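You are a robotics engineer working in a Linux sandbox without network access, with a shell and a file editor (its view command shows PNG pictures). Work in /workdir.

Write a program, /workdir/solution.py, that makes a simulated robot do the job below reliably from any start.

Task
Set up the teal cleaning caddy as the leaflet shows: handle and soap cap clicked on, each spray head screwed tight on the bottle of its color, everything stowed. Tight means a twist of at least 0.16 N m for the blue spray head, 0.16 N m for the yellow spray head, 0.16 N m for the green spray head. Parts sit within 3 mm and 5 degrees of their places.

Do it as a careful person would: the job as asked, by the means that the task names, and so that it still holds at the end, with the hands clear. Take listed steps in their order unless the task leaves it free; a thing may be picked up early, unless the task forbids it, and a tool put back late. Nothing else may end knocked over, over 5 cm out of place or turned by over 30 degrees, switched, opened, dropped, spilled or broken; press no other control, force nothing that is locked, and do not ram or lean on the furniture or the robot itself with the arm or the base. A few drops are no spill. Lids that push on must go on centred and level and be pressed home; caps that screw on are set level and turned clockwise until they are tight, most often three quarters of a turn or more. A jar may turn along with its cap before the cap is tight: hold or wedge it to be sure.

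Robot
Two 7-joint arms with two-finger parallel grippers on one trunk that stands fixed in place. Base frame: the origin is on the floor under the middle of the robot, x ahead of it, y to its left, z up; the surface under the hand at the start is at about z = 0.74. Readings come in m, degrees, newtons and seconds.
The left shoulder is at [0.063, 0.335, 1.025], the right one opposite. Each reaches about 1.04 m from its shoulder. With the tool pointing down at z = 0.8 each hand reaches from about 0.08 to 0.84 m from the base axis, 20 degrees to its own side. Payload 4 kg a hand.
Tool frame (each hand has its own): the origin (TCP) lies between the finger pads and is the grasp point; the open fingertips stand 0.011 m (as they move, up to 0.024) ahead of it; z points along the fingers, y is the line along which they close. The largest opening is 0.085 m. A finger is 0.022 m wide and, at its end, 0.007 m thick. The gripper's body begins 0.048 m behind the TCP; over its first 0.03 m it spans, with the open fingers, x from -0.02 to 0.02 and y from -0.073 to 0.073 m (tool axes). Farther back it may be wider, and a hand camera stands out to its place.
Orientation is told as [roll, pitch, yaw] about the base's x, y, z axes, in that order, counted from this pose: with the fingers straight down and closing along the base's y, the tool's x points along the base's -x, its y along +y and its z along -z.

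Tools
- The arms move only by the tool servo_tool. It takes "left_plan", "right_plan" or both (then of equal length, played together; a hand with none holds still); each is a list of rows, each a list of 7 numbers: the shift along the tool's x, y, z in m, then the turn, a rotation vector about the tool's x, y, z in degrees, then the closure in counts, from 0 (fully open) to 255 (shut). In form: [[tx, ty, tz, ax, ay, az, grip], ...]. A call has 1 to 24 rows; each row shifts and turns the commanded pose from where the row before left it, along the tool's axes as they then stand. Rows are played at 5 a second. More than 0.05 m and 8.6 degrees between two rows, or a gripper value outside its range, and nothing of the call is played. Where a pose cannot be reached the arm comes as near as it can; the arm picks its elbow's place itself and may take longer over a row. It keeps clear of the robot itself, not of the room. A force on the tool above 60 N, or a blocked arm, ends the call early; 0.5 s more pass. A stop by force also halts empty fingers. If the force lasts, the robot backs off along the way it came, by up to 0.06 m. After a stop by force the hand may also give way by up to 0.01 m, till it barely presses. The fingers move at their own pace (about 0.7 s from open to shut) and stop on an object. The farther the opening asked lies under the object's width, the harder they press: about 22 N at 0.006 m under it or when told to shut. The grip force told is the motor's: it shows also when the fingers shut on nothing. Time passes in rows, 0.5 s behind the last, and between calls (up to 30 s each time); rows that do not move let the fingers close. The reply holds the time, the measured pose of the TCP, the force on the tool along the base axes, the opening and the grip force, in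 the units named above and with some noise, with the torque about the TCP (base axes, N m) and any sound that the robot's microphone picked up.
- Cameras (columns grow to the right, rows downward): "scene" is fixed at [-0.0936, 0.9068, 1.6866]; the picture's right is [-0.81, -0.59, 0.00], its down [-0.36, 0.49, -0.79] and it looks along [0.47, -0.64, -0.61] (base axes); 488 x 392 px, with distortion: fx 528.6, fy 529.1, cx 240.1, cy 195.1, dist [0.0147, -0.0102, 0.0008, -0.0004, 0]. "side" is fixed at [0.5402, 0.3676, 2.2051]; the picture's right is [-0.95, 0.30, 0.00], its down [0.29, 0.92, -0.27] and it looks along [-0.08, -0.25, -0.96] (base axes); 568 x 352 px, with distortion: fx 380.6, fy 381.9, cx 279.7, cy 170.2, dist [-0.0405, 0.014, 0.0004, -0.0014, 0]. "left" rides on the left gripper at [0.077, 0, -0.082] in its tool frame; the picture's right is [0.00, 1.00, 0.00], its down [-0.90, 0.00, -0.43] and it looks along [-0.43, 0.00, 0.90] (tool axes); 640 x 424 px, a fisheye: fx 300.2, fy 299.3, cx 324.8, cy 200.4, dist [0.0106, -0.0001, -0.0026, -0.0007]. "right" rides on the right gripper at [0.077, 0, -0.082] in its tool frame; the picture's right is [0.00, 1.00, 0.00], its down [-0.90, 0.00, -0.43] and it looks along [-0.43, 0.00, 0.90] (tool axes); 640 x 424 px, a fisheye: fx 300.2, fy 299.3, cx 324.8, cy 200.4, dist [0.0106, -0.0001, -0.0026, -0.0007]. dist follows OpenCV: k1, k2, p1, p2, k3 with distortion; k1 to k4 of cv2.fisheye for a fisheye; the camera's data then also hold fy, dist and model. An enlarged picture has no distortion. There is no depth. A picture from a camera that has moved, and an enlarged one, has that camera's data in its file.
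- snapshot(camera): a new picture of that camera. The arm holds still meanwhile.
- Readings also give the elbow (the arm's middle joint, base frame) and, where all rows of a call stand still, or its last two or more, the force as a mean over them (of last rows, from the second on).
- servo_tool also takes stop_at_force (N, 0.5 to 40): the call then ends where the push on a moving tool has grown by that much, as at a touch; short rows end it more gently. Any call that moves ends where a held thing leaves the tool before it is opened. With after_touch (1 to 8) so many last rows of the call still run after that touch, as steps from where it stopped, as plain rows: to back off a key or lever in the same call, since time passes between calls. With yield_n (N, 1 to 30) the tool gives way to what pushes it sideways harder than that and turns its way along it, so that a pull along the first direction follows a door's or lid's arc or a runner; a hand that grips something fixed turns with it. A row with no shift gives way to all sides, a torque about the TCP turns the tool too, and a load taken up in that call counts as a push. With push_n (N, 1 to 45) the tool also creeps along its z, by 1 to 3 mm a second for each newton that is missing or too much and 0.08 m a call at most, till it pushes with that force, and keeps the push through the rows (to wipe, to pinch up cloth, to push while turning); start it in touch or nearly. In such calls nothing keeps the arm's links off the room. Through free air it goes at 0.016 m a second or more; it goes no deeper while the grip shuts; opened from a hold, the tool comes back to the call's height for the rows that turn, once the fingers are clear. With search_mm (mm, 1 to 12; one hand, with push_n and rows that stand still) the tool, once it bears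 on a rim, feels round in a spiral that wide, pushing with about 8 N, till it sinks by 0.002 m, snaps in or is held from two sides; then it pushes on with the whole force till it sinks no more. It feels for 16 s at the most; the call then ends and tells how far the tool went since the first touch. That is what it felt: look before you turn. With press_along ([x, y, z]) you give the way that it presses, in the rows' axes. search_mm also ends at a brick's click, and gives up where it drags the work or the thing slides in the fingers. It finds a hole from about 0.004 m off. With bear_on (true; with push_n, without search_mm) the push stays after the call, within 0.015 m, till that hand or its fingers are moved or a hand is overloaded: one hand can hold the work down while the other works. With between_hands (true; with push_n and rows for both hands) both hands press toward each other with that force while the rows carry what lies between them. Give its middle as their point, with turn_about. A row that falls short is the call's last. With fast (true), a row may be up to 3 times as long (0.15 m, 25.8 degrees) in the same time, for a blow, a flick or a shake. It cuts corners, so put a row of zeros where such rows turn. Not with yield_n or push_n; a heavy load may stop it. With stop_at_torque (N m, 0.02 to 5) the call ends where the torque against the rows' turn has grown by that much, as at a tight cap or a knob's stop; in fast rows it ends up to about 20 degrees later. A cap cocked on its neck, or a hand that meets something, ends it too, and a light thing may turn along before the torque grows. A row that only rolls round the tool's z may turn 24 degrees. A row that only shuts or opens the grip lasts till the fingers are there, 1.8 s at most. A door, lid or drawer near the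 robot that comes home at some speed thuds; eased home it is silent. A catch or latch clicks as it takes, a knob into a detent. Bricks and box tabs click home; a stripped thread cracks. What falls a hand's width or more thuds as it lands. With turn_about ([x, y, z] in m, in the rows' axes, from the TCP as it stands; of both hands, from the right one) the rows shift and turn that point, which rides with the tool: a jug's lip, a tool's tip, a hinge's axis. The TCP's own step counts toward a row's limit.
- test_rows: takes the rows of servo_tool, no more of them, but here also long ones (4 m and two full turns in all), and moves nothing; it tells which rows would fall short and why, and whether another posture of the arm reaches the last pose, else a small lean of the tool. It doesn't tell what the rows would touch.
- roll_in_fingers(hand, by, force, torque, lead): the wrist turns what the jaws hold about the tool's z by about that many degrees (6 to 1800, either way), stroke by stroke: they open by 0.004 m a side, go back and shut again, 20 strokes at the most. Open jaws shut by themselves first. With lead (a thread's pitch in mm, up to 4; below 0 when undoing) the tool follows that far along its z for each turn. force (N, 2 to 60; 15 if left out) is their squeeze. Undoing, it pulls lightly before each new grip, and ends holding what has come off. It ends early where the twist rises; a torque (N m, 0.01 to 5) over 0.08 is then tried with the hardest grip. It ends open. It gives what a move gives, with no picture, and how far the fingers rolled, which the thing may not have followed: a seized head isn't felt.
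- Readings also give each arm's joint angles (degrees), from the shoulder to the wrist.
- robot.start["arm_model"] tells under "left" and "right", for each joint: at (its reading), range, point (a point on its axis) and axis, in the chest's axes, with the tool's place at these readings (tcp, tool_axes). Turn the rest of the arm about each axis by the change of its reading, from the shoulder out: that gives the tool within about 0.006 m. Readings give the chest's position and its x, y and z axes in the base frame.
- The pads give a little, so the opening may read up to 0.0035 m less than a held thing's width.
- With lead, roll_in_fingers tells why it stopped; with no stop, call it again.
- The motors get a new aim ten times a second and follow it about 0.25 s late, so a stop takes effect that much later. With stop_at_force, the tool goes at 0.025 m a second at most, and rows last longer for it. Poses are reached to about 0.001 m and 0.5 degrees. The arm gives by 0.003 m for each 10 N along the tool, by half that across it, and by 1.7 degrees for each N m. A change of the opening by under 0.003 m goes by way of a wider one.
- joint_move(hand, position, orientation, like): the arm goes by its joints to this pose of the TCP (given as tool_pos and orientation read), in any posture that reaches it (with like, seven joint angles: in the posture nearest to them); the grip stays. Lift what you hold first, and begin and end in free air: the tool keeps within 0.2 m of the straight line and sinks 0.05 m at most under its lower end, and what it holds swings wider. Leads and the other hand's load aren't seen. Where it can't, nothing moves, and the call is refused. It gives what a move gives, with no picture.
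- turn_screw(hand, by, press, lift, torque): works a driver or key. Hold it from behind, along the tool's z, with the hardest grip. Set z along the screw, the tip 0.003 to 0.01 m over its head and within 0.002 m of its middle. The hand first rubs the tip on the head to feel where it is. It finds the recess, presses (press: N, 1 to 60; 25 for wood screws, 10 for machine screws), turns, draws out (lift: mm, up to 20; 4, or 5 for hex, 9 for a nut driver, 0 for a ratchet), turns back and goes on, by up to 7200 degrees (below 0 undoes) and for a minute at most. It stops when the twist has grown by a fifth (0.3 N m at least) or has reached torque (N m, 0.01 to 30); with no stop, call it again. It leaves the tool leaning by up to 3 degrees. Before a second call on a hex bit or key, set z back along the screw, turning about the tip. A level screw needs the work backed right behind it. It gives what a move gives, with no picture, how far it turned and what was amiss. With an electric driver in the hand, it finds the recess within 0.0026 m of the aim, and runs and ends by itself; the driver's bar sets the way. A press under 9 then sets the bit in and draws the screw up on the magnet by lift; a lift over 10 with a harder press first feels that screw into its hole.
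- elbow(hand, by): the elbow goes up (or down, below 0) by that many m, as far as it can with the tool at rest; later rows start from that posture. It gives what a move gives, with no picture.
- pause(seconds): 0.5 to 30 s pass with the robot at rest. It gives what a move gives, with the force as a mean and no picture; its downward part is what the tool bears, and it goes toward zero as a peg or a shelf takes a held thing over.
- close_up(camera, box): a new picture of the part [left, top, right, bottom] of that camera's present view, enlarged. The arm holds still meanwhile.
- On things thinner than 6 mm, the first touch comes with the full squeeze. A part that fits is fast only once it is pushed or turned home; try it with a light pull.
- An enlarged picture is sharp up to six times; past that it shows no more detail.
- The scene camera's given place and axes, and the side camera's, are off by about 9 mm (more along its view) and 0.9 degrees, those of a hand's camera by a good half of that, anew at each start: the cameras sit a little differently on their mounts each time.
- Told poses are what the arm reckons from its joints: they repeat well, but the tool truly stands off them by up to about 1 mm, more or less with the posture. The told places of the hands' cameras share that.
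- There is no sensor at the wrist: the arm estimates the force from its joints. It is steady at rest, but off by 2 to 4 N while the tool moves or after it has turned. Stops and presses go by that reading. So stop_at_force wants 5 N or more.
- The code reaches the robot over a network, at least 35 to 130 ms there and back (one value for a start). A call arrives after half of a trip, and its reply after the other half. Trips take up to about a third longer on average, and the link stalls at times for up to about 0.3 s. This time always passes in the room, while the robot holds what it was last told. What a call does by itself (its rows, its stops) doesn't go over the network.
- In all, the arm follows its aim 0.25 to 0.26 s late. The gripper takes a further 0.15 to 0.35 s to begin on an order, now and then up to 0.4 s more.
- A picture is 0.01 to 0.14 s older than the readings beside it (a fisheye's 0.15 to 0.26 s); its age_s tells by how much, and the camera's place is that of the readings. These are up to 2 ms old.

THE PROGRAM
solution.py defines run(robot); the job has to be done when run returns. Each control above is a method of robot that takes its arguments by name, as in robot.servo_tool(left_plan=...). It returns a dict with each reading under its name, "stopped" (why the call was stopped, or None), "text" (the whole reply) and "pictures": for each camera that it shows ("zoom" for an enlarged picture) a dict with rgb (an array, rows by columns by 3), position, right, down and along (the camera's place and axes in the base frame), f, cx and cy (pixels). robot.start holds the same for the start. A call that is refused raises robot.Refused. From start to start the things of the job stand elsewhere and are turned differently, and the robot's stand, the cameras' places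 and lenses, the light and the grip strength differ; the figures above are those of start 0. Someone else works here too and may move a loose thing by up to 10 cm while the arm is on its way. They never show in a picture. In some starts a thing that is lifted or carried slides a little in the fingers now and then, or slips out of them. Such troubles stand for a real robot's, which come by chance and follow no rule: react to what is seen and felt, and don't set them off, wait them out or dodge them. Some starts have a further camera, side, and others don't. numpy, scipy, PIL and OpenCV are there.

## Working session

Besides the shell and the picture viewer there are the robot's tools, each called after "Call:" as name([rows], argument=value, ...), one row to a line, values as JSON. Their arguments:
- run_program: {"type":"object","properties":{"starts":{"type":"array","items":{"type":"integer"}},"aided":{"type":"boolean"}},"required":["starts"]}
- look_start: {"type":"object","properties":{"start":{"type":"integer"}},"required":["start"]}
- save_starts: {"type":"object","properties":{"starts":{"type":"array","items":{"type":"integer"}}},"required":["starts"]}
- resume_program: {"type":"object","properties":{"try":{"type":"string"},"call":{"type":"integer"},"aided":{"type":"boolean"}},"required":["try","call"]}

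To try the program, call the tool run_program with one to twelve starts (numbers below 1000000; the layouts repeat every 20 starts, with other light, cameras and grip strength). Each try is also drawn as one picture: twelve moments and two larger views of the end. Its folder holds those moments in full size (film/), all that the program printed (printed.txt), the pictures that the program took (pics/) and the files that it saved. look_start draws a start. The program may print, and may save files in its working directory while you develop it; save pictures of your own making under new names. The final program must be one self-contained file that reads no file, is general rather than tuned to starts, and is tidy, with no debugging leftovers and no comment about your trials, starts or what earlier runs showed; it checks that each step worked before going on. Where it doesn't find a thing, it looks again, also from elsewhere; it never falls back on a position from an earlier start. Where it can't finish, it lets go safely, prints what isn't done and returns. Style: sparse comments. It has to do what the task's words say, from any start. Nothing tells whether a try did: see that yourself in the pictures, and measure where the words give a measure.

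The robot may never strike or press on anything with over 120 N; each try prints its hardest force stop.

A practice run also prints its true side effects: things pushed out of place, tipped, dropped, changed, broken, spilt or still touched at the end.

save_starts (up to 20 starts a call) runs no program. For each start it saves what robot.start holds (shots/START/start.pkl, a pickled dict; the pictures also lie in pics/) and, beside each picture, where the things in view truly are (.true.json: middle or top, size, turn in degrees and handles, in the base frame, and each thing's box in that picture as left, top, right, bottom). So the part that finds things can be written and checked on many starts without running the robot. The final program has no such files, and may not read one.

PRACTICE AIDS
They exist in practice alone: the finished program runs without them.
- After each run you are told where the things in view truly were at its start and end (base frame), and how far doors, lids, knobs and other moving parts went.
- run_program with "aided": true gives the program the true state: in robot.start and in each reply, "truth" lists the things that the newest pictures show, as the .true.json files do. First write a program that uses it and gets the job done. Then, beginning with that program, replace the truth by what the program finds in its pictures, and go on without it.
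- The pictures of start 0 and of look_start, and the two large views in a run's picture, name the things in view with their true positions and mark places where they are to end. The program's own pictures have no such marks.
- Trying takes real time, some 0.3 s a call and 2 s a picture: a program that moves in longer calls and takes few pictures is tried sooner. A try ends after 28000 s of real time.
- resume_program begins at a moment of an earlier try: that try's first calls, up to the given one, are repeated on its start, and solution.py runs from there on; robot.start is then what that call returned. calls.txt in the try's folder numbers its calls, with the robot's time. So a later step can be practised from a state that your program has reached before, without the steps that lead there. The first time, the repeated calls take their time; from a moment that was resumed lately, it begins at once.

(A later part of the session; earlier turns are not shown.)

```bash
cd /workdir; cat src/b_vision.py
```

```text
# ---------------------------------------------------------------- pictures

CAMERA = np.array([0.077, 0.0, -0.082])
LENS = frame(CAMERA, (0, -25.5, 0)) @ spin(90)
MOUNT_SLACK = (0.005, 0.005, 0.005, 0.4, 0.4, 0.4)
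TONE_AXES = np.array([[1 / 3, 1 / 3, 1 / 3], [1, -1, 0], [0, 1, -1]], np.float32)
TONE_SLACK = np.array([0.15, 0.04, 0.04], np.float32)
TONES = {  # ranges of lightness, red over green and green over blue, as logarithms relative to the table
    "table": ((-0.4, 0.4), (-0.015, 0.015), (-0.03, 0.03)),
    "teal": ((-1.4, 0.0), (-1.6, -0.42), (-0.24, -0.08)),
    "blue": ((-1.1, 0.0), (-0.8, -0.25), (-0.9, -0.42)),
    "yellow": ((-0.9, 0.2), (0.0, 0.17), (0.45, 1.8)),
    "green": ((-1.2, 0.1), (-0.9, -0.3), (0.18, 0.9)),
    "purple": ((-0.8, 0.3), (0.0, 0.2), (-0.75, -0.33)),
    "orange": ((-1.1, 0.0), (0.24, 0.5), (0.22, 0.8)),
    "cream": ((-0.5, 0.2), (-0.05, 0.03), (0.09, 0.2)),
    "bristle": ((-0.8, 0.15), (-0.04, 0.03), (0.1, 0.27)),
    "wood": ((-0.9, -0.15), (0.08, 0.15), (0.1, 0.21)),
    "white": ((-0.35, 0.8), (-0.17, -0.06), (-0.21, -0.08)),
    "black": ((-3.0, -0.75), (-0.17, -0.03), (-0.21, -0.02)),
    "brown": ((-1.6, -0.56), (0.03, 0.11), (-0.15, -0.005)),
}
ROOM_COLOURS, PALE = ("white", "black", "brown", "wood"), ("white", "cream", "bristle")
DIRECTIONS = unit(np.array(list(itertools.product(range(-2, 3), range(-2, 3), range(2))), float))


class View:
    """One picture of a hand's camera. The mount is the camera's correction, in the tool frame."""

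    def __init__(self, picture, hand):
        self.lens, self.hand, self.tool = picture, hand, hand.pose.copy()
        self.gripper = Thing("gripper", self.tool, gripper_shape(round(hand.width * 1000), False))
        self.image = cv2.GaussianBlur(picture["rgb"].astype(np.float32), (0, 0), 0.7)
        self.maps, self.off_table = {}, np.zeros(self.image.shape[:2], bool)
        if hand.table is None:
            hand.table = self.table_colour()
        self.tone = np.log((self.image + 10) / hand.table) @ TONE_AXES.T

    def table_colour(self):
        x, y = np.meshgrid(np.arange(0.35, 0.8, 0.012), np.arange(-0.6, 0.6, 0.012))
        spots = self.project(np.c_[x.ravel(), y.ravel(), np.full(x.size, TABLE)])
        seen = np.log(self.sample(self.image, spots[self.framed(spots)]) + 10)
        usual = np.median(seen, axis=0)
        for share in (0.5, 0.25):
            usual = np.median(seen[np.argsort(norm(seen - usual, axis=1))[:int(len(seen) * share) + 1]], axis=0)
        return np.exp(usual)

    @property
    def camera(self):
        return self.tool @ self.hand.mount @ LENS

    def project(self, points):
        local = carry(inv(self.camera).astype(points.dtype), points)
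        x, y, z = local[..., 0], local[..., 1], local[..., 2]
        r = np.hypot(x, y) + 1e-9
        angle = np.arctan2(r, z)
        a2 = np.minimum(angle * angle, 2)
        k1, k2, k3, k4 = map(float, self.lens["dist"])
        scale = angle * (1 + a2 * (k1 + a2 * (k2 + a2 * (k3 + a2 * k4)))) / r
        return np.stack([self.lens["f"] * scale * x + self.lens["cx"], self.lens["fy"] * scale * y + self.lens["cy"]], -1)

    def framed(self, spots, margin=2):
        height, width = self.image.shape[:2]
        u, v = spots[..., 0], spots[..., 1]
        within = (u - self.lens["cx"]) ** 2 + (v - self.lens["cy"]) ** 2 < (1.11 * self.lens["f"] - margin) ** 2
        return within & (u > margin) & (v > margin) & (u < width - 1 - margin) & (v < height - 1 - margin)

    @staticmethod
    def sample(image, spots):
        grid = spots.astype(np.float32).reshape(len(spots), -1, 2)
        values = cv2.remap(image, grid[..., 0], grid[..., 1], cv2.INTER_LINEAR, borderMode=cv2.BORDER_REPLICATE)
        return values.reshape(spots.shape[:-1] + image.shape[2:])

    def likeness(self, colour):
        """For each pixel, how well it has that colour, from 0 to 1."""
        if colour not in self.maps:
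            low, high = np.array(TONES[colour], np.float32).T
            off = np.maximum(low - self.tone, self.tone - high).clip(0) / TONE_SLACK
            self.maps[colour] = np.exp(-0.5 * (off * off).sum(-1)).astype(np.float32)
        return self.maps[colour]

    def covered(self, thing):
        mask = np.zeros(self.image.shape[:2], np.uint8)
        eye = self.camera
        for i, piece in enumerate(thing.shape.pieces):
            points = carry(thing.pose, np.r_[piece.corners, thing.shape.points[thing.shape.owner == i]])
            points = points[unit(points - eye[:3, 3]) @ eye[:3, 2] > 0.25]
            if len(points) > 2 and piece.colour != "table":
                cv2.fillConvexPoly(mask, cv2.convexHull(self.project(points).round().astype(np.int32)), 1)
        return cv2.dilate(mask, np.ones((3, 3), np.uint8)).astype(bool)

    def witness(self, colours, things):
        """For each colour, how much each pixel counts. Where a known thing shows, only a colour that it
        hasn't tells anything: that something stands before it. Any thing's shade may look brown."""
        weights = {colour: (~self.covered(self.gripper)).astype(np.float32) for colour in colours}
        for mask, own in [(self.off_table, ROOM_COLOURS)] + [(self.covered(t), t.shape.patches) for t in things]:
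            for colour, weight in weights.items():
                weight[mask] *= 0 if colour in (*own, "brown") else self.likeness(colour)[mask]
        return weights

    def sight(self, colours, things):
        """The like for a thing that may lie on the others, with how far each pixel sees."""
        lens, (height, width) = self.lens, self.image.shape[:2]
        matrix = np.array([[lens["f"], 0, lens["cx"]], [0, lens["fy"], lens["cy"]], [0, 0, 1]])
        pixels = np.stack(np.meshgrid(np.arange(0.5, width, 2), np.arange(0.5, height, 2)), -1)
        flat = cv2.fisheye.undistortPoints(pixels.reshape(1, -1, 2), matrix, np.array(lens["dist"], float))[0]
        depth, _, owners = cast(self.camera[:3, 3], carry(self.camera, np.c_[flat, np.ones(len(flat))]), things)

        def spread(values):
            return cv2.resize(values.reshape(pixels.shape[:2]).astype(np.float32), (width, height), interpolation=0)

        weights = self.witness(colours, [])
        for colour, weight in weights.items():
            alike = [owners == t for t in things if colour in (*t.shape.patches, "brown")]
            weight *= 1 - cv2.dilate(spread(np.any([owners == self, *alike], axis=0)), np.ones((5, 5)))
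        return {**weights, "depth": spread(depth) + 0.003}


def outline(view, thing, others):
    """Points on the thing's visible colour edges, the way out of each, and the colour within."""
    eye = view.camera[:3, 3]
    scene = [thing, *others] + ([] if thing is view.gripper else [view.gripper])
    points, outward, sources = [], [], []
    for piece in thing.shape.pieces:
        corners = carry(thing.pose, piece.corners)
        ahead = unit(corners.mean(0) - eye)
        rays = corners - eye
        if piece.rough or (rays @ ahead).min() < 0.01:
            continue
        across = unit(np.cross(ahead, (0.31, 0.53, 0.79)))
        flat = rays @ np.c_[across, np.cross(ahead, across)] / (rays @ ahead)[:, None]
        ring = cv2.convexHull(flat.astype(np.float32), returnPoints=False).ravel()
        ring = np.r_[ring, ring[0]]
        run = np.r_[0, np.cumsum(norm(np.diff(flat[ring], axis=0), axis=1))]
        at = np.arange(0.003, run[-1], max(2.5 / view.lens["f"], run[-1] / 120))
        i = np.searchsorted(run, at) - 1
        a, b = corners[ring[i]], corners[ring[i + 1]]
        p = a + (b - a) * ((at - run[i]) / (run[i + 1] - run[i]))[:, None]
        points.append(p)
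        outward.append(side_of(p - eye, b - a, p - corners.mean(0)))
        sources += [piece] * len(p)
    if not points:
        return np.zeros((0, 3)), np.zeros((0, 3)), np.array([])
    points, outward = np.concatenate(points), np.concatenate(outward)
    step = outward * (1.2 / view.lens["f"] * norm(points - eye, axis=1))[:, None]
    depth, hits, owners = cast(eye, np.r_[points - step, points + 1.5 * step], scene)
    keep = np.array([within is own and (beyond is None or beyond.colour not in (own.colour, "any"))
                     for own, within, beyond in zip(sources, hits, hits[len(points):])])
    colours = np.array([s.colour for s in sources], object)
    if thing.shape.marks:  # at a graze the glossy walls mirror the table; their tops show light against the deck
        behind = depth.reshape(2, -1) - norm(points - eye, axis=1)
        lip = (hits[:len(points)] == sources) & (owners[len(points):] == thing) & (behind[1] > 0.012)
        keep = (keep | lip) & (behind[0] > -5 * norm(step, axis=1))
        colours[lip] = "rim"
    points, outward, colours = points[keep], outward[keep], colours[keep]
    if thing.shape.marks:
        rim, inward = carry(thing.pose, thing.shape.marks[0]), thing.shape.marks[1] @ thing.pose[:3, :3].T
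        depth, _, owners = cast(eye, np.r_[rim - 0.001 * inward, rim + 0.002 * inward], scene)
        free = ((owners == thing) & (depth > np.tile(norm(rim - eye, axis=1), 2) - 0.003)).reshape(2, -1).all(0)
        keep = free & ((unit(eye - rim) * inward).sum(1) < 0.03)
        points = np.r_[points, rim[keep]]
        outward = np.r_[outward, side_of(rim - eye, np.cross(inward, thing.pose[:3, 2]), inward)[keep]]
        colours = np.r_[colours, ["rim"] * keep.sum()]
    return points, outward, colours


def side_of(rays, tangents, toward):
    n = unit(np.cross(rays, tangents))
    return n * np.sign((n * toward).sum(1))[:, None]


def edges(view, thing, others, span):
    """Seeks the outline's edges within span pixels. Gives the points, how many pixels each edge lies
    outside its point, how clear it is, and the pixels that it moves for each metre of the point.
    Pixels count less close up, where the models are coarser than the picture."""
    points, outward, colours = outline(view, thing, others)
    spots = view.project(points)
    keep = view.framed(spots, 4)
    if keep.sum() < 8:
        return np.zeros((0, 3)), np.zeros(0), np.zeros(0), np.zeros((0, 3))
    points, outward, colours, spots = points[keep], outward[keep], colours[keep], spots[keep]
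    tangent = unit(view.project(points + 1e-5 * np.cross(outward, unit(points - view.camera[:3, 3]))) - spots)
    across = tangent[:, ::-1] * (1, -1)
    gain = ((view.project(points + 1e-5 * outward) - spots) * across).sum(1) / 1e-5
    across *= np.sign(gain)[:, None]
    steps = np.arange(-span - 6, span + 6.1, 0.5)
    lines = spots[:, None] + steps[:, None] * across[:, None]
    shades = sum(view.sample(view.image, lines + t * tangent[:, None]) for t in (-0.8, 0, 0.8)) / 3 / view.hand.table
    change = np.zeros(lines.shape[:2])
    change[:, 1:-1] = norm((shades[:, 2:] - shades[:, :-2]) @ TONE_AXES.T * (0.5, 1, 1), axis=2)
    fitting = (np.roll(shades, 2, 1).sum(2) > np.roll(shades, -2, 1).sum(2)).astype(float)
    for colour in set(colours) - {"rim"}:
        like = view.sample(view.likeness(colour), lines[colours == colour])
        within = np.maximum(np.roll(like, 3, 1), np.roll(like, 5, 1))
        fitting[colours == colour] = within * (1 - 0.9 * np.minimum(np.roll(like, -3, 1), np.roll(like, -5, 1)))
    peak = (change >= np.roll(change, 1, 1)) & (change >= np.roll(change, -1, 1))
    clear = change ** 2 / (change ** 2 + 0.025 ** 2) * (0.15 + 0.85 * fitting)
    rows, centre = np.arange(len(points)), np.zeros(len(points))
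    if span > 3:
        shifts = np.array([s for s in itertools.product(np.arange(-span, span + 0.1), repeat=2) if norm(s) <= span])
        ridge = cv2.GaussianBlur(clear * peak * (1 + change), (9, 1), 2)
        votes = ridge[rows, np.rint(2 * (shifts @ across.T - steps[0])).astype(int)].mean(1)
        centre = across @ shifts[np.argmax(votes * (1 - 0.1 * (norm(shifts, axis=1) / span) ** 2))]
    apart = abs(steps - centre[:, None])
    merit = clear * peak * np.sqrt(change) * np.exp(-0.5 * (apart / min(span, 2.5)) ** 2) * (apart < 3.4)
    best = merit.argmax(1).clip(1, len(steps) - 2)
    a, b, c = (change[rows, best + k] for k in (-1, 0, 1))
    offsets = steps[best] + 0.25 * np.clip((a - c) / np.minimum(a - 2 * b + c, -1e-9), -1, 1)
    doubt = np.hypot(1, 0.0004 * gain)
    return points, offsets / doubt, clear[rows, best] * (merit[rows, best] > 0), outward * (abs(gain) / doubt)[:, None]


def adjust(views, loose, fixed, spans=(7, 3, 2, 2), hands=()):
    """Fits the models to the edges. loose maps each thing to a frame and how far it may shift (m) and turn
    (degrees) in it. The camera mounts of the given hands are fitted too, held by their finger pads."""
    frames = [pivot for pivot, _ in loose.values()]
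    spread = np.concatenate([s for _, s in loose.values()] + [MOUNT_SLACK for _ in hands])
    total = np.zeros(len(spread))

    def levers(pivot, points, gain):
        return np.c_[gain @ pivot[:3, :3], np.radians(np.cross(points - pivot[:3, 3], gain) @ pivot[:3, :3])]

    for span in spans:
        rows, offsets, weights = [], [], []
        for view in views:
            for k, thing in enumerate([*loose, *([view.gripper] if hands else [])]):
                own = thing is view.gripper
                others = [] if own else [t for t in (*loose, *fixed) if t is not thing]
                points, offset, clear, gain = edges(view, thing, others, span * (3 if own and span > 3 else 1))
                row = np.zeros((len(points), len(total)))
                if not own:
                    row[:, 6 * k:6 * k + 6] = levers(frames[k], points, gain)
                if view.hand in hands:
                    m = 6 * (len(loose) + hands.index(view.hand))
                    row[:, m:m + 6] = -levers(view.tool @ frame(CAMERA), points, gain)
                rows.append(row * spread)
                offsets.append(offset)
                weights.append(clear / (0.2 ** 2 * (len(points) + 30)))
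        rows, offsets, weights = map(np.concatenate, (rows, offsets, weights))
        step = np.zeros(len(total))
        for scale in np.geomspace(2 * span, max(0.4, span / 5), 6):
            weighted = rows.T * (weights / (1 + ((offsets - rows @ step) / scale) ** 2))
            step = np.linalg.solve(weighted @ rows + np.eye(len(total)), weighted @ offsets - total)
        total += step
        moves = [frame(s[:3], s[3:]) for s in (step * spread).reshape(-1, 6)]
        for thing, pivot, move in zip(loose, frames, moves):
            thing.pose = pivot @ move @ inv(pivot) @ thing.pose
        for hand, move in zip(hands, moves[len(loose):]):
            hand.mount = frame(CAMERA) @ move @ frame(-CAMERA) @ hand.mount


def find_mount(views):
    """A first measure of a camera's mount, from where the open fingers show in its pictures."""
    view, light = views[0], np.max([v.tone[..., 0] for v in views], axis=0)
    points, outward, _ = outline(view, view.gripper, [])
    shifts = np.array(list(itertools.product(np.linspace(-0.021, 0.021, 29), repeat=3)))
    moved = points[::2] - (shifts @ view.tool[:3, :3].T)[:, None]
    within, beyond = (view.sample(light, view.project(moved + k * outward[::2])) for k in (-0.0012, 0.0012))
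    view.hand.mount = frame(shifts[np.clip(beyond - within, -0.6, 0.6).mean(1).argmax()])
    adjust(views, {}, [], (3, 3, 2), [view.hand])


def match(shape, poses, views, masks, count, lenient=False, doubt=0.04):
    """How well the pictures' colours fit the shape at each of the poses; if lenient, only those that show.
    The more doubt, the more of the shape has to show."""
    turns, shifts = poses[:, :3, :3].transpose(0, 2, 1).astype(np.float32), poses[:, None, :3, 3].astype(np.float32)
    scores, shares = [], []
    for colour, patch in shape.patches.items():
        patch = patch[:max(5, count // len(shape.patches))]
        points = shape.points[patch].astype(np.float32) @ turns + shifts
        normals = shape.normals[patch].astype(np.float32) @ turns
        sums = np.zeros((2, 2, len(poses)))
        for view, mask in zip(views, masks):
            back = view.camera[:3, 3].astype(np.float32) - points
            distance = np.sqrt(np.einsum("ijk,ijk->ij", back, back))
            facing = np.einsum("ijk,ijk->ij", back, normals) / distance
            probes = [(0, facing > 0.15)] + ([(1, abs(facing) < 0.3)] if count > 20 and not shape.flat else [])
            for beside, used in probes:
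                which, far = np.nonzero(used)[0], distance[used]
                pixels = view.project(points[used] + normals[used] * (beside * (0.004 + 0.008 * far[:, None])))
                framed = view.framed(pixels)
                u, v = (pixels[framed] + 0.5).astype(int).T
                weight = mask[colour][v, u] * np.minimum(0.4 / far[framed], 1) ** 2
                if "depth" in mask:
                    weight *= far[framed] < mask["depth"][v, u]
                if lenient and not beside:
                    weight *= np.minimum(2 * facing[used][framed], 1) ** 3
                for total, values in zip(sums[beside], (weight * view.likeness(colour)[v, u], weight)):
                    total += np.bincount(which[framed], values, len(poses))
        unseen = doubt * len(patch) * (0.1 if lenient else 1)
        minor = "depth" in masks[0] and colour in PALE and len(shape.patches) > 1
        within, around = (sums[:, 0] + [[0.4 * unseen * minor], [0]]) / (sums[:, 1] + unseen)
        scores.append(0.03 + within * (1 - 0.8 * around))
        shares.append(sums[0, 1] / len(patch) * len(shape.patches[colour]) ** 0.5 + 1e-6 if lenient else 1 - 0.6 * minor)
    return np.exp(np.average(np.log(scores), 0, shares))


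def hiding(view, thing, others):
    """Those of the others that stand between the camera and a good part of the thing."""
    points = carry(thing.pose, thing.shape.points[:60])
    eye = view.camera[:3, 3]
    depth, _, owners = cast(eye, points, others)
    ahead = owners[depth < norm(points - eye, axis=1) - 0.002]
    return [t for t in others if (ahead == t).sum() > 3]


def agreement(thing, views, others):
    """The share of the thing's outline that shows where it should, and the points in it. Edges that run
    along a shift would fit anyway, so the worst direction counts most."""
    _, offsets, clear, gain = map(np.concatenate, zip(*[edges(view, thing, others, 2) for view in views]))
    found = np.minimum(2 * clear, 1) * np.exp(-(offsets / 1.1) ** 2)
    overall = found.sum() / (len(found) + 15)
    weights = (DIRECTIONS @ unit(gain).T) ** 4
    return np.sqrt(overall * ((weights @ found + 5 * overall) / (weights.sum(1) + 5)).min()), len(found)


def support(thing, views, others, lenient=True):
    """How well the pictures bear the thing out where it is thought to be, from 0 to 1, and on how many points."""
    outlines, count = agreement(thing, views, others)
    masks = [view.witness(thing.shape.patches, hiding(view, thing, others)) for view in views]
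    colours, share = match(thing.shape, thing.pose[None], views, masks, 300, lenient)[0], 0.25 if lenient else 0.5
    support.parts = outlines, colours
    return outlines ** (1 - share) * colours ** share, count


def resting(thing):
    """The freedom of a thing that stands on something level, or lies anyhow."""
    if thing.tilt > 1:
        return frame(thing.middle), (0.01, 0.01, 0.0015, 2, 2, 10)
    return frame(thing.place), (0.01, 0.01, 0.0005, 0.02, 0.02, 10 if thing.shape.repeat else 0.01)


def unbound(thing):
    return thing.pose @ frame(thing.shape.middle), (0.005, 0.005, 0.005, 6, 6, 6 if thing.shape.repeat else 0.01)


def placed(stance, spots):
    poses = np.tile(np.eye(4), (len(spots), 1, 1))
    poses[:, :3, :3] = Rotation.from_rotvec(spots[:, 2:] * UP, degrees=True).as_matrix()
    poses[:, :2, 3] = spots[:, :2]
    return poses @ stance


def search(name, stance, area, views, others):
    """Seeks a thing in the area (x from, x to, y from, y to). Gives the best find and its support."""
    shape = SHAPES[name]
    step = np.clip(shape.radius / 9, 0.005, 0.014)
    repeat = shape.repeat
    yaws = np.arange(-120, -59, 5) if name == "leaflet" else np.arange(0, repeat, 15) if repeat else [0]
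    grid = np.array(np.meshgrid(np.arange(*area[:2], step), np.arange(*area[2:], step))).reshape(2, -1).T
    for other in others:
        middles = np.c_[grid, np.full(len(grid), carry(stance, shape.middle)[2])]
        grid = grid[other.shape.distance(carry(inv(other.pose), middles)) > 0.005 if other.name != "stand" else ...]
    spots = np.c_[np.repeat(grid, len(yaws), axis=0), np.tile(yaws, len(grid))]
    masks = [view.witness(shape.patches, others) for view in views]

    def best(spots, count, keep):
        scores = np.concatenate([match(shape, placed(stance, spots[i:i + 5000]), views, masks, count)
                                 for i in range(0, len(spots), 5000)])
        order = np.argsort(-scores)[:keep]
        return spots[order], scores[order]

    finds = [(None, 0)]
    if not len(spots):
        return finds[0]
    for count, keep in ((np.clip(2500000 // len(spots), 12, 60), 4000), (75, 700), (200, 400)):
        spots, scores = best(spots, count, keep)
    rng, top = np.random.default_rng(0), scores[0]
    for attempt in range(int(0.4 / shape.radius) + 6):
        if not len(spots) or scores[0] < max(0.5 * top, 0.1) or (attempt > 1 and max(s for _, s in finds) > 0.62):
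            break
        spot = spots[0]
        for width in (1, 0.5, 0.25):
            nearby = spot + rng.normal(size=(60, 3)) * (step, step, 10 * bool(repeat)) * width
            spot = best(np.r_[[spot], nearby], 240, 1)[0][0]
        for flip in (0, 180) if name == "caddy" else (0,):
            thing = Thing(name, frame((*spot[:2], 0), (0, 0, spot[2] + flip)) @ stance)
            adjust(views, {thing: resting(thing)}, others, (8, 4, 3, 2))
            finds.append((thing, support(thing, views, others, False)[0]))
        turn = abs((spots[:, 2] - spots[0, 2] + repeat / 2) % max(repeat, 1) - repeat / 2)
        apart = (norm(spots[:, :2] - spots[0, :2], axis=1) > 3 * step) | (turn > 25)
        spots, scores = spots[apart], scores[apart]
    search.all = finds[1:]
    return max(finds, key=lambda find: find[1])


def tumbled(shape, area, views, masks, count, rng):
    """Random poses, each with a point of the shape at a spot where the pictures show that point's colour."""
    steps = [np.arange(low, high, 0.007) for low, high in (area[:2], area[2:], (TABLE + 0.007, TABLE + 0.17))]
    spots = np.stack(np.meshgrid(*steps), -1).reshape(-1, 3).astype(np.float32)
    sums = {colour: np.zeros((2, len(spots))) for colour in shape.patches}
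    for view, mask in zip(views, masks):
        pixels = view.project(spots)
        framed = view.framed(pixels)
        u, v = (pixels[framed] + 0.5).astype(int).T
        visible = norm(spots[framed] - view.camera[:3, 3], axis=1) < mask["depth"][v, u]
        for colour, total in sums.items():
            total[:, framed] += visible * mask[colour][v, u] * [view.likeness(colour)[v, u], np.ones(len(u))]
    poses = np.tile(np.eye(4), (len(sums), count // len(sums), 1, 1))
    for batch, (colour, (shown, seen)) in zip(poses, sums.items()):
        odds = (shown / (seen + 1)) ** 6 + 1e-20
        batch[:, :3, :3] = Rotation.from_quat(rng.normal(size=(len(batch), 4))).as_matrix()
        points = shape.points[rng.choice(shape.patches[colour], len(batch))]
        batch[:, :3, 3] = rng.choice(spots, len(batch), p=odds / odds.sum()) - np.einsum("ijk,ik->ij", batch[:, :3, :3], points)
    return poses.reshape(-1, 4, 4)


def search_fallen(name, area, views, others):
    """Seeks a thing that may lie anyhow, also on others. Gives the best find and its support."""
    shape, rng = SHAPES[name], np.random.default_rng(0)
    masks = [view.sight(shape.patches, others) for view in views]
    bulk = np.concatenate([piece.corners for piece in shape.pieces if piece.colour != "any"])

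    def rate(poses, count):
        poses[:, 2, 3] -= np.minimum((poses[:, 2, :3] @ bulk.T).min(1) + poses[:, 2, 3] - TABLE, 0)
        return np.concatenate([match(shape, batch, views, masks, count, doubt=0.25)
                               for batch in np.array_split(poses, len(poses) // 5000 + 1)])

    def jostled(poses, size):
        moves = np.tile(np.eye(4), (len(poses), 1, 1))
        scale = size * rng.uniform(0.2, 1.5, (len(poses), 1))
        moves[:, :3, :3] = Rotation.from_rotvec(rng.normal(size=(len(poses), 3)) * scale, degrees=True).as_matrix()
        moves[:, :3, 3] = rng.normal(size=(len(poses), 3)) * scale * 0.0005
        return poses @ frame(shape.middle) @ moves @ frame(-shape.middle)

    def distinct(poses, scores, count):
        poses = poses[np.argsort(-scores)]
        traits = np.c_[poses[:, :3] @ np.r_[shape.middle, 1] / 0.03, 1.5 * poses[:, :3, 2], poses[:, :3, 0] * bool(shape.repeat)]
        return poses[np.sort(np.unique(traits.round(), axis=0, return_index=True)[1])[:count]]

    def fitted(pose):
        thing = Thing(name, pose)
        for spans in ((7, 4, 3), (3, 2, 2)):
            adjust(views, {thing: unbound(thing)}, others, spans)
        floating = clearance(carry(thing.pose, shape.skin), others, 0.01) > 0.006
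        sunk = clearance(carry(thing.pose, bulk), [t for t in others if t.name not in HOLLOW], 0.01) < -0.006
        colours = match(shape, thing.pose[None], views, masks, 300)[0]
        return thing, np.sqrt(agreement(thing, views, others)[0] * colours) * (0.8 if floating or sunk else 1)

    poses = tumbled(shape, area, views, masks, 30000, rng)
    scores = rate(poses, 40)
    for keep, count, size in ((800, 60, 14), (300, 90, 10), (120, 150, 6), (40, 240, 3)):
        poses = distinct(poses, scores, keep)
        for _ in range(4):
            brood = np.concatenate([poses, jostled(np.tile(poses, (9, 1, 1)), size)])
            rated = rate(brood, count).reshape(10, -1)
            poses, scores = brood[rated.argmax(0) * len(poses) + np.arange(len(poses))], rated.max(0)
    poses = distinct(poses, scores, 12)
    poses, best = [*poses, *poses[:3] @ turned(np.eye(4), (180, 0, 0), shape.middle)], (None, 0)
    for size in (5, 3, 0):
        best = max([best, *map(fitted, poses)], key=lambda find: find[1])
        poses = jostled(np.tile(best[0].pose, (5, 1, 1)), size) if best[1] > 0.25 else []
    return best


def slide_of(load, before, view, others):
    """How far a held thing has slid out of the fingers since the earlier picture, if that can be seen."""
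    twin, places, scores = Thing(load.name, load.pose), [], []
    for last, picture, things in ((view, before, []), (before, view, others)):
        twin.pose = picture.tool @ inv(last.tool) @ twin.pose
        adjust([picture], {twin: (picture.tool @ frame(UP * 0.012), (0.004, 0.0003, 0.004, 0.2, 4, 0.2))}, things, (5, 3, 2))
        places.append(carry(inv(picture.tool), twin.middle)[2])
        scores.append(agreement(twin, [picture], things)[0])
    return places[1] - places[0] if scores[1] > 0.3 * scores[0] else None


def fit_held(load, pads, views, others):
    """Measures a held thing that may have slid or turned between the pads; the last view is from the side."""
    slides = itertools.product(np.linspace(-0.012, 0.012, 9), np.linspace(-0.009, 0.024, 12), range(-60, 61, 4))
    poses = pads @ np.array([frame((x, 0, z), (0, turn, 0)) for x, z, turn in slides]) @ inv(pads) @ load.pose
    scores = match(load.shape, poses, views, [view.witness(load.shape.patches, []) for view in views], 200, True)
    twins = [Thing(load.name, pose) for pose in (load.pose, *poses[np.argsort(-scores)[:15:3]])]
    for twin in twins:
        adjust(views[-1:], {twin: (pads, (0.004, 0.0001, 0.004, 0.1, 5, 0.1))}, others, (7, 3))
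        adjust(views, {twin: (pads, (0.002, 0.0002, 0.002, 0.3, 2, 0.3))}, others, (3, 2, 2))
    score, best = max(((support(twin, views, others)[0], twin) for twin in twins), key=lambda find: find[0])
    return best.pose, score


def find_table(views):
    """The table's top, as a thin slab."""
    cell, origin = 0.01, np.array([0.1, -1.1])
    grid = np.stack(np.meshgrid(np.arange(120), np.arange(220)), -1) * cell + origin
    points = np.concatenate([grid, np.full(grid.shape[:2] + (1,), TABLE)], -1)
    seen = total = 0
    for view in views:
        pixels = view.project(points)
        weight = view.framed(pixels) * (1 - view.sample(view.covered(view.gripper).astype(np.float32), pixels))
        weight /= norm(points - view.camera[:3, 3], axis=2) ** 2
        seen, total = seen + weight * view.sample(view.likeness("table"), pixels), total + weight
    mask = cv2.morphologyEx((seen > 0.55 * total + 0.2).astype(np.uint8), cv2.MORPH_OPEN, np.ones((5, 5), np.uint8))
    corners = cv2.boxPoints(cv2.minAreaRect(cv2.findNonZero(mask))) * cell + origin
    slab = Piece("any", [(1000 * x, 1000 * y, z) for x, y in corners for z in (-1, 0)], True)
    return Thing("table", frame(UP * TABLE), Shape(slab, spacing=0.03))
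```

```bash
cd /workdir; cat src/a_shapes.py src/c_hand.py
```

```text
"""Sets up the cleaning caddy as its leaflet shows.

Everything on the table is modelled as a few convex, coloured pieces. The same models serve to find
things in the hand cameras' pictures, to measure them, and to keep the hands and their loads clear.
"""
import collections
import contextlib
import functools
import itertools
import re

import cv2
import numpy as np
from scipy.spatial import ConvexHull, cKDTree
from scipy.spatial.transform import Rotation

TABLE = 0.74
UP = np.array([0.0, 0.0, 1.0])
norm, inv = np.linalg.norm, np.linalg.inv


# ---------------------------------------------------------------- poses (4 x 4, metres and degrees)

def frame(position=(0, 0, 0), turn=(0, 0, 0)):
    pose = np.eye(4)
    pose[:3, :3] = Rotation.from_rotvec(turn, degrees=True).as_matrix()
    pose[:3, 3] = position
    return pose


def spin(angle):
    return frame(turn=(0, 0, angle))


def raised(pose, by):
    return frame(UP * by) @ pose


def turned(pose, turn, about):
    return frame(about, turn) @ frame(-np.asarray(about)) @ pose


def carry(pose, points):
    return points @ pose[:3, :3].T + pose[:3, 3]


def turn_of(pose):
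    return Rotation.from_matrix(pose[:3, :3]).as_rotvec(degrees=True)


def unit(v):
    return v / (norm(v, axis=-1, keepdims=True) + 1e-12)


def bearing_of(v):
    return np.degrees(np.arctan2(v[1], v[0]))


def angle_between(a, b):
    return np.degrees(np.arccos(np.clip(unit(a) @ unit(b), -1, 1)))


def wrap(angle):
    return (angle + 180) % 360 - 180


def lean_of(pose):
    return angle_between(pose[:3, 2], UP)


def lean_and_yaw(pose):
    lean = unit(np.cross(UP, pose[:3, 2])) * lean_of(pose)
    return lean, bearing_of((frame(turn=-lean) @ pose)[:, 0])


def gap(a, b):
    return norm(a[:3, 3] - b[:3, 3]), norm(turn_of(inv(a) @ b))


DOWN = frame(turn=(0, 180, 0))


# ---------------------------------------------------------------- shapes (given in mm)

def lathe(*rings, at=(0, 0), sides=28):
    around = np.linspace(0, 2 * np.pi, sides, endpoint=False)
    return [(at[0] + r * np.cos(a), at[1] + r * np.sin(a), z) for z, r in rings for a in around]


def block(x, y, z, bevel=0):
    spans = [(-s, s) if np.isscalar(s) else s for s in (x, y, z)]
    inset = [[(lo + bevel * (i != k), hi - bevel * (i != k)) for i, (lo, hi) in enumerate(spans)] for k in range(3)]
    return list({corner for box in inset for corner in itertools.product(*box)})


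def plate(half, *outline):
    return [(x, y, z) for x, z in outline for y in (-half, half)]


def mirrored(corners, axis=0):
    return [tuple(-v if i == axis else v for i, v in enumerate(c)) for c in corners]


class Piece:
    """A convex piece. A rough one hides and blocks things, but its outline isn't measured."""

    def __init__(self, colour, corners, rough=False):
        self.colour, self.rough = colour, rough
        self.corners = np.array(corners, float) / 1000
        self.hull = ConvexHull(self.corners)
        planes = np.unique(self.hull.equations.round(7), axis=0)
        self.normals, self.offsets = planes[:, :3], planes[:, 3]
        self.low, self.high = self.corners.min(0), self.corners.max(0)

    def distance(self, points):
        return (points @ self.normals.T + self.offsets).max(1)

    def hit(self, origin, rays):
        slope = rays @ self.normals.T
        with np.errstate(divide="ignore", invalid="ignore"):
            along = -(self.normals @ origin + self.offsets) / slope
        enter = np.where(slope < 0, along, 0).max(1)
        leave = np.where(slope > 0, along, np.inf).min(1)
        return np.where((0 < enter) & (enter < leave), enter, np.inf)

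    def scatter(self, spacing, rng):
        facets = self.corners[self.hull.simplices]
        area = norm(np.cross(facets[:, 1] - facets[:, 0], facets[:, 2] - facets[:, 0]), axis=1) / 2
        pick = rng.choice(len(area), int(area.sum() / spacing ** 2) + 60, p=area / area.sum())
        return np.einsum("ij,ijk->ik", rng.dirichlet([1, 1, 1], len(pick)), facets[pick]), self.hull.equations[pick, :3]


class Shape:
    """Pieces, and points spread over their outside. The shape repeats after a turn by repeat degrees about
    its z (0 if it is round). Marks are the rims of dark openings in a level face."""

    def __init__(self, *pieces, repeat=0, spacing=0.004, marks=None, flat=False):
        self.pieces, self.repeat, self.marks, self.flat = pieces, repeat, marks, flat
        self.corners = np.concatenate([p.corners for p in pieces])
        self.middle = (self.corners.min(0) + self.corners.max(0)) / 2
        self.radius = norm(self.corners - self.middle, axis=1).max()
        self.top = self.corners[:, 2].max()
        rng = np.random.default_rng(0)
        points, normals = zip(*[p.scatter(spacing, rng) for p in pieces])
        owner = np.concatenate([np.full(len(p), i) for i, p in enumerate(points)])
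        points, normals = np.concatenate(points), np.concatenate(normals)
        outside = rng.permutation(np.flatnonzero(self.distance(points + 0.001 * normals) > 0.0003))
        self.points, self.normals, self.owner = points[outside], normals[outside], owner[outside]
        self.skin = np.concatenate([self.points, self.corners])
        colours = np.array([p.colour for p in pieces])[self.owner]
        self.patches = {c: np.flatnonzero(colours == c) for c in sorted(set(colours) - {"any"})}

    def distance(self, points):
        return np.min([p.distance(points) for p in self.pieces], axis=0)


ROUND_WELLS = {"blue bottle": (-82, 47, 28), "yellow bottle": (0, 47, 28), "green bottle": (82, 47, 28),
               "soap": (16, -50, 19.5), "bag roll": (63, -50, 18.5), "brush": (108, -50, 15.5)}
SQUARE_WELLS = {"dryer box": (-90, -50, 36.5, 16.5), "eraser": (-30, -50, 13.5, 26.5), "handle": (0, 0, 131, 3.4)}
DECK, FLOOR = 0.040, 0.004


def well_rims():
    """Points on the wells' rims, and the way from each into its well."""
    points, inward = [], []
    for x, y, r in ROUND_WELLS.values():
        for a in np.linspace(0, 2 * np.pi, int(r * 1.4), endpoint=False):
            points.append((x + r * np.cos(a), y + r * np.sin(a)))
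            inward.append((-np.cos(a), -np.sin(a), 0))
    for x, y, w, h in SQUARE_WELLS.values():
        for nx, ny in ((0, 1), (0, -1), (1, 0), (-1, 0)):
            for t in np.linspace(-0.85, 0.85, int((w if ny else h) / 3.5)):
                points.append((x + w * (nx + abs(ny) * t), y + h * (ny + abs(nx) * t)))
                inward.append((-nx, -ny, 0))
    return np.c_[np.array(points) / 1000, np.full(len(points), DECK)], np.array(inward)


def caddy_shape():
    side = block(125, (87, 90), (50, 60), 1) + block(125, (86, 89), (0, 5), 1)
    end = block((132, 135), 80, (50, 60), 1) + block((131, 134), 80, (0, 5), 1)
    posts = [Piece("teal", lathe((0, 6), (60, 6), at=(x, y), sides=8), True) for x in (-128, 128) for y in (-83, 83)]
    walls = [Piece("teal", c) for c in (side, mirrored(side, 1), end, mirrored(end))]
    return Shape(*walls, *posts, Piece("teal", block(132, 87, (0, 39.9))), repeat=360, spacing=0.008,
                 marks=well_rims())


def handle_shape():
    foot = plate(2, (129, 0), (131, 5), (131, 56), (128, 60), (75, 98))
    neck = plate(2, (75, 98), (69, 106), (67, 114))
    post = plate(2, (44, 114), (67, 114), (62, 148), (58, 156), (48, 161), (44, 161))
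    return Shape(Piece("teal", foot + mirrored(foot)), Piece("teal", neck + mirrored(neck)), Piece("teal", post),
                 Piece("teal", mirrored(post)), Piece("teal", block(48, 7, (142, 161), 2.5)), repeat=180,
                 spacing=0.006, flat=True)


def bottle_shape(colour):
    return Shape(Piece("white", lathe((0, 24), (2, 26), (40, 26))), Piece(colour, lathe((40, 26.3), (53.5, 26.3))),
                 Piece("white", lathe((53.5, 26.3), (72.7, 26.3))), Piece(colour, lathe((72.7, 26.3), (86.3, 26.3))),
                 Piece("white", lathe((86.3, 26), (93, 26), (101, 23.5), (118, 13.5))),
                 Piece("white", lathe((118, 13.5), (136, 13.5))))


def head_shape(colour):
    """The origin is the middle of the collar's lower rim; the nozzle points along -x."""
    hood = plate(9.7, (-41, 38), (-41, 55), (-38, 56), (3, 59.8), (24, 57.2), (27, 54.5), (26, 51), (14, 35), (-16, 35))
    hood += plate(8.3, (-38, 57.3), (3, 61), (23, 58.5))
    return Shape(Piece(colour, lathe((0, 17), (17, 17), (19, 15))),
                 Piece(colour, plate(9.7, (-13, 19), (13, 19), (14, 35), (-16, 35))), Piece(colour, hood),
                 Piece("white", block((-53, -41), 6.5, (40, 53), 1.5)),
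                 Piece("white", plate(5.5, (-34, 37), (-25, 37), (-29, 10), (-39, -12), (-43, -11)), True),
                 Piece("any", lathe((0, 2), sides=6) + lathe((-100, 2), at=(-6, 0), sides=6), True), repeat=360)


def box_shape():
    band, oval = block(32, (14.9, 15.8), (3, 22)), np.multiply(lathe((100, 1), (100.8, 1)), (24, 7.3, 1))
    return Shape(Piece("purple", block(35, 15, (0, 100), 0.4)),
                 *[Piece("white", c, True) for c in (band, mirrored(band, 1), oval)], repeat=180)


def stand_shape():
    post = block(15, (109, 125), (0, 120))
    return Shape(*[Piece("wood", c, True) for c in (block(45, 125, (0, 8)), block(20, 125, (112, 119.5)), post,
                                                    mirrored(post, 1))], spacing=0.012)


def leaflet_shape():
    """A leaning board on a prop. It is known by its white foot and the bare table around that."""
    def board(low, high):
        return [(x, -94 + 0.466 * z + d, z) for x in (-210, 210) for z in (low, high) for d in (0, 4)]

    beside = block((215, 265), (-110, -40), (0, 0.1))
    bare = [Piece("table", c, True) for c in (block(210, (-112, -97), (0, 0.1)), beside, mirrored(beside))]
    return Shape(Piece("white", board(0, 80)), Piece("any", board(80, 265) + block(205, (-85, 96), (0, 1)), True),
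                 *bare, repeat=360, spacing=0.012, flat=True)


COLOURS = ("blue", "yellow", "green")
HOLLOW = ("caddy", "stand", "holder", "soap", *[f"{c} bottle" for c in COLOURS])
SHAPES = {
    "caddy": caddy_shape(),
    "leaflet": leaflet_shape(),
    "handle": handle_shape(),
    **{f"{c} head": head_shape(c) for c in COLOURS},
    **{f"{c} bottle": bottle_shape(c) for c in COLOURS},
    "dryer box": box_shape(),
    "soap": Shape(Piece("orange", lathe((0, 16), (2, 18), (29, 18))), Piece("cream", lathe((29, 18.3), (69, 18.3))),
                  Piece("orange", lathe((69, 18), (76, 18), (81, 16), (90, 9))),
                  Piece("orange", lathe((90, 9), (101, 9), (102, 8)))),
    "bag roll": Shape(Piece("black", lathe((0, 14.5), (2.5, 17), (31, 17))),
                      Piece("white", lathe((31, 17.3), (62, 17.3))),
                      Piece("black", lathe((62, 16.8), (92, 16.8), (95, 14)))),
    "eraser": Shape(Piece("white", block(12, 25, (0, 95), 1.7)), repeat=180),
    "brush": Shape(Piece("wood", lathe((0, 12.5), (2, 14), (38, 14), (52, 11))),
                   Piece("wood", lathe((52, 11), (66, 17), (76, 17))),
                   Piece("bristle", lathe((76, 15), (98, 17.2)), True)),
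    "soap cap": Shape(Piece("brown", lathe((0, 13), (18.5, 13), (20, 11.5))), spacing=0.0025),
    "stand": stand_shape(),
    "holder": Shape(Piece("wood", block(80, 32, (0, 5.5)), True), Piece("wood", block(80, 14, (0, 36)), True),
                    spacing=0.012),
}


def finger_reach(width):
    """How far the fingertips stand ahead of the TCP."""
    return np.sqrt(0.0575 ** 2 - (min(width, 0.09) / 2 - 0.0055) ** 2) - 0.033


@functools.lru_cache(maxsize=None)
def gripper_shape(opening, whole=True):
    """The hand in its tool frame, open by that many mm: the whole of it, or what its own camera sees."""
    h, tip = opening / 2, 1000 * finger_reach(opening / 1000)
    corner = [(6 + 5 * np.sin(a), 5 - 5 * np.cos(a)) for a in np.linspace(0, np.pi / 2, 5)] + [(11, 37)]
    pad = [(x, y, tip - behind) for y in (h, h + 7) for w, behind in corner for x in (-w, w)]
    back = block(7, (h + 7, h + 7.5), (tip - 6, tip - 5)) + block(7, (h + 3, h + 17), (tip - 38, tip - 37))
    knuckle = block(14, (h + 1, h + 18), (tip - 40, tip - 38)) + block(10, (h + 22, h + 32), (tip - 56, tip - 45))
    link = block(20, (h + 2, h + 14), (tip - 50, tip - 39)) + block(20, (7, 20), (-82, -72))
    outer = block(10, (h + 20, h + 32), (tip - 56, tip - 50)) + block(10, (30, 62 + h / 7), (-92, -62 - h / 2))
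    finger = [(pad, False), (back, True), (knuckle, True), (link, True), (outer, True)]
    body = [block(20, 38, (-80, -63)) + block(37, 42, (-140, -85)), lathe((-140, 46), (-340, 46), sides=10),
            plate(19, (65, -91), (91, -78), (103, -104), (77, -117)), plate(8, (38, -131), (38, -117), (75, -100), (80, -112)),
            block((36, 80), 45, (-172, -141)), block((-52, -26), 17, (-124, -83))]
    return Shape(*[Piece("black", c, rough) for corners, rough in finger for c in (corners, mirrored(corners, 1))],
                 *[Piece("black", c, True) for c in (body if whole else body[:1])], spacing=0.007)


class Thing:
    def __init__(self, name, pose, shape=None):
        self.name, self.pose, self.shape = name, pose, shape or SHAPES[name]
        self.failed = []  # the tool's poses in grasps that didn't work

    @property
    def place(self):
        return self.pose[:3, 3]

    @property
    def middle(self):
        return carry(self.pose, self.shape.middle)

    @property
    def tilt(self):
        return lean_of(self.pose)


def cast(origin, targets, things):
    """The first piece on each ray from origin through targets, with its distance and its thing."""
    rays = unit(targets - origin)
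    depth = np.full(len(rays), np.inf)
    pieces, owners = np.full(len(rays), None), np.full(len(rays), None)
    for thing in things:
        to = thing.middle - origin
        near = np.flatnonzero(norm(to - np.maximum(rays @ to, 0)[:, None] * rays, axis=1) < thing.shape.radius)
        if len(near):
            start, local = carry(inv(thing.pose), origin), rays[near] @ thing.pose[:3, :3]
            for piece in thing.shape.pieces:
                along = piece.hit(start, local)
                first = along < depth[near]
                depth[near[first]], pieces[near[first]], owners[near[first]] = along[first], piece, thing
    return depth, pieces, owners


def clearance(points, things, enough):
    """The least distance from the points to the things and to the table, up to enough."""
    least = min(enough, points[:, 2].min() - TABLE)
    for thing in things:
        near = points[norm(points - thing.middle, axis=1) < thing.shape.radius + enough]
        if len(near):
            near = carry(inv(thing.pose), near)
            for piece in thing.shape.pieces:
                close = near[((near > piece.low - enough) & (near < piece.high + enough)).all(1)]
                if len(close):
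                    least = min(least, piece.distance(close).min())
    return least


# ---------------------------------------------------------------- the hands

UPPER_ARM, FOREARM, WRIST = 0.4207, 0.3145, 0.3095
FULL_OPENING, MOST_ROLL = 0.085, 150


class Trouble(Exception):
    """A step didn't work."""


def glide(start, goal, stride=0.04, swing=8):
    """Poses in row-sized steps, along a straight line and the short way round."""
    (lean_a, yaw_a), (lean_b, yaw_b) = lean_and_yaw(start @ DOWN), lean_and_yaw(goal @ DOWN)
    shift, lean, turn = goal[:3, 3] - start[:3, 3], lean_b - lean_a, wrap(yaw_b - yaw_a)
    count = int(max(norm(shift) / stride, np.hypot(turn, norm(lean)) / swing)) + 1
    return [frame(start[:3, 3] + f * shift, lean_a + f * lean) @ spin(yaw_a + f * turn) @ DOWN
            for f in np.arange(1, count + 1) / count]


def closure_for(opening):
    return int(np.clip(round(255 * (1 - opening / FULL_OPENING)), 0, 255))


class Hand:
    """One arm. The grasp is the tool's pose in the frame of the load, if there is one."""

    def __init__(self, robot, name):
        self.robot, self.name, self.side = robot, name, 1 if name == "left" else -1
        joints = robot.start["arm_model"][name]["point"]
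        self.shoulder = np.add(robot.start["chest position"], (*joints[0][:2], joints[1][2]))
        self.mount, self.table = np.eye(4), None
        self.load, self.grasp, self.held, self.leeway = None, DOWN, None, 0
        self.closure, self.sounds = 0, ""
        self.read(robot.start)
        self.aim = self.pose

    def read(self, reply):
        own = {key[len(self.name) + 1:]: value for key, value in reply.items() if key.startswith(self.name)}
        self.pose = frame(own["tool_pos"])
        self.pose[:3, :3] = Rotation.from_euler("xyz", own["orientation"], degrees=True).as_matrix() @ DOWN[:3, :3]
        self.width, self.elbow, self.joints = own["grip_width"], np.array(own["elbow"]), own["joint angles"]
        self.roll, self.squeeze = -self.side * self.joints[6], own["grasp_force"]
        self.sounds += str(reply.get("heard") or "")
        if self.load:
            self.load.pose = self.pose @ inv(self.grasp)

    @property
    def body(self):
        return Thing("hand", self.pose, gripper_shape(round(self.width * 1000)))

    @property
    def skin(self):
        """Points all over the hand and its load, in the tool's frame."""
        own = gripper_shape(round(1000 * min(max(self.width, FULL_OPENING * (1 - self.closure / 255)), FULL_OPENING))).skin
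        return np.r_[own, carry(inv(self.grasp), self.load.shape.skin)] if self.load else own

    @property
    def pads(self):
        return self.pose @ frame(UP * (finger_reach(self.width) - 0.008))

    def lost_load(self):
        return self.width < 0.003 or self.squeeze < 2

    def height_over(self, pose):
        return self.pose[2, 3] - pose[2, 3]

    def bearing(self, pose):
        return bearing_of(pose[:3, 3] - self.shoulder)

    def forearm(self, wrist):
        """The forearm's frame at the wrist, with the elbow up: x under it, y level, z along it."""
        length, along = norm(wrist - self.shoulder), unit(wrist - self.shoulder)
        side, lead = unit(np.array([-along[1], along[0], 0])), (length ** 2 + FOREARM ** 2 - UPPER_ARM ** 2) / (2 * length)
        under, slope = np.cross(side, along), np.arccos(np.clip(lead / FOREARM, -1, 1))
        c, s = np.cos(slope), np.sin(slope)
        return np.r_[np.c_[c * under - s * along, side, c * along + s * under, wrist], [[0, 0, 0, 1]]]

    def posture(self, pose):
        """How far the wrist is from the shoulder, and how it is bent, rolled and swivelled."""
        wrist = carry(pose, -WRIST * UP)
        turn = self.forearm(wrist)[:3, :3].T @ pose[:3, :3]
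        return norm(wrist - self.shoulder), lean_of(turn), bearing_of(turn[2]), bearing_of(turn[:, 2])

    def slack(self, pose):
        """How far the pose lies within reach, in m, whatever its roll."""
        length, bend, _, swivel = self.posture(pose)
        wrist = min(113 - bend, bend - 15, 135 - abs(swivel))
        return min(0.726 - length, length - 0.27, wrist / 400, self.side * pose[1, 3] + 0.26)

    def reaches(self, pose):
        return self.slack(pose) >= 0 and abs(self.posture(pose)[2]) <= MOST_ROLL

    def within_reach(self, pose):
        """The pose, leant and then shifted as far as the arm needs."""
        inward = unit((self.shoulder - pose[:3, 3]) * (1, 1, 0))
        for pull, way in itertools.product(np.arange(0, 0.45, 0.005), (1, -1)):
            lean = min(pull, 0.12)
            near = turned(pose, way * np.degrees(lean / WRIST) * np.cross(UP, inward), pose[:3, 3])
            near[:3, 3] += way * (pull - lean) * inward
            if self.slack(near) >= 0:
                return near
        return pose

    def glide_round(self, start, goal, stride=0.04):
        """Glides with the wrist's angles changing evenly, which keeps them in range, and the wrist going
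        straight, but no closer to the shoulder than it has to."""
        a, b = (np.r_[carry(pose, -WRIST * UP) - self.shoulder, self.posture(pose)[1:]] for pose in (start, goal))
        a[4] = self.roll + wrap(a[4] - self.roll)
        count = int(max(norm(b[:3] - a[:3]), norm(b[3:] - a[3:]) / 175) / stride) + 1
        lengths, poses = np.minimum(np.linspace(norm(a[:3]), norm(b[:3]), count + 1), 0.38), []
        for (*wrist, bend, roll, swivel), least in zip(np.linspace(a, b, count + 1), lengths):
            forearm = self.forearm(self.shoulder + unit(np.array(wrist)) * max(norm(wrist), least))
            poses.append(forearm @ spin(swivel) @ frame(turn=(0, bend, 0)) @ spin(180 - roll) @ frame(UP * WRIST))
        return poses[1:-1] + [goal]

    def station(self, x, y, z, roll, pitch=0):
        heading = frame((x, y, z), (0, 0, self.bearing(frame((x, y, z)))))
        return heading @ frame(turn=(0, -pitch, 0)) @ spin(180 + roll) @ DOWN

    def pressing(self, pose, force):
        """The aim at which the springy arm, held up at the pose, presses straight down with that force."""
        push, along, place = -force * UP, pose[:3, 2], pose[:3, 3]
        shift, turn = 0.0002 * (push + (push @ along) * along), 0
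        for joint, stiffness in ((self.shoulder, 1600), (self.elbow, 1600), (place - WRIST * along, 500)):
            bend = np.cross(place - joint, push) / stiffness
            shift, turn = shift + np.cross(bend, place - joint), turn + bend
        return frame(shift) @ turned(pose, np.degrees(turn), place)

    def rows(self, poses):
        steps = [inv(last) @ pose for last, pose in zip([self.aim, *poses], poses)]
        return {f"{self.name}_plan": [[*map(float, step[:3, 3]), *map(float, turn_of(step)), self.closure] for step in steps]}

    def can_follow(self, poses):
        try:
            verdict = self.robot.test_rows(**self.rows(poses[::-(len(poses) // 24 + 1)][::-1]))["text"]
        except self.robot.Refused:
            return False
        shortfalls = re.findall(r"short by ([\d.]+) m and ([\d.]+) degrees", verdict)
        return all(float(shift) < 0.008 and float(turn) < 3 for shift, turn in shortfalls)

    def play(self, poses, **options):
        """Takes the aim through the poses. Tells what stopped it, if anything."""
        steps = []
        for last, pose in zip([self.aim, *poses], poses):
            shift, turn = gap(last, pose)
            steps += [pose] if shift < 0.049 and turn < (25 if options.get("fast") else 8.5) else glide(last, pose, swing=6)
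        for batch in (steps[i:i + 24] for i in range(0, len(steps), 24)):
            try:
                reply = self.robot.servo_tool(**self.rows(batch), **options)
            except self.robot.Refused as refusal:
                raise Trouble(str(refusal)) from None
            self.read(reply)
            self.aim = self.pose if reply["stopped"] else batch[-1]
            if reply["stopped"]:
                return reply["stopped"]
        return None

    def follow(self, poses):
        """Moves through free air, and makes sure that the tool gets there."""
        goal = poses[-1]
        for _ in range(3):
            stopped = self.play(poses + [goal] * 2)
            if stopped:
                raise Trouble(stopped)
            shift, turn = gap(self.pose, goal)
            if shift < 0.001 and turn < 0.35:
                return
            self.aim, poses = self.pose, glide(self.pose, goal)
        if shift > 0.003 or turn > 1.5:
            raise Trouble(f"the {self.name} hand fell short by {shift:.3f} m and {turn:.0f} degrees")

    def move(self, goal, stride=0.02):
        self.follow(glide(self.aim, goal, stride=stride))

    def swing(self, goal):
        """Goes by the joints, into the posture with the elbow up."""
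        like = [-self.side * self.bearing(goal), 10, 0, 85, 0, 90, -self.side * self.posture(goal)[2]]
        angles = Rotation.from_matrix((goal @ DOWN)[:3, :3]).as_euler("xyz", degrees=True)
        try:
            self.read(self.robot.joint_move(hand=self.name, position=goal[:3, 3].tolist(), orientation=angles.tolist(),
                                            like=list(map(float, like))))
            self.aim = goal if gap(self.pose, goal)[0] < 0.002 else self.pose
        except self.robot.Refused:
            self.follow(self.glide_round(self.aim, goal))

    def feel(self, goal, force=8):
        """Moves slowly until it touches something. Tells whether it did."""
        return bool(self.play(glide(self.aim, goal, stride=0.005) + [goal], stop_at_force=force))

    def press(self, pose, force):
        aim = self.pressing(pose, force)
        return self.play(glide(self.aim, aim, stride=0.007) + [aim])

    def jaws(self, opening):
        self.closure = closure_for(opening)
        self.play([self.aim] * 3)

    def pinch(self, width, force):
        """Grips a thing that would crush, with about that force."""
        under = 0.0025
        for _ in range(3):
            self.jaws(width - 0.0007 - under)
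            if abs(self.squeeze - force) < 0.25 * force:
                break
            under *= np.clip(force / max(self.squeeze, 1), 0.5, 1.5)

    def look(self):
        return View(self.robot.snapshot(camera=self.name)["pictures"][self.name], self)
```

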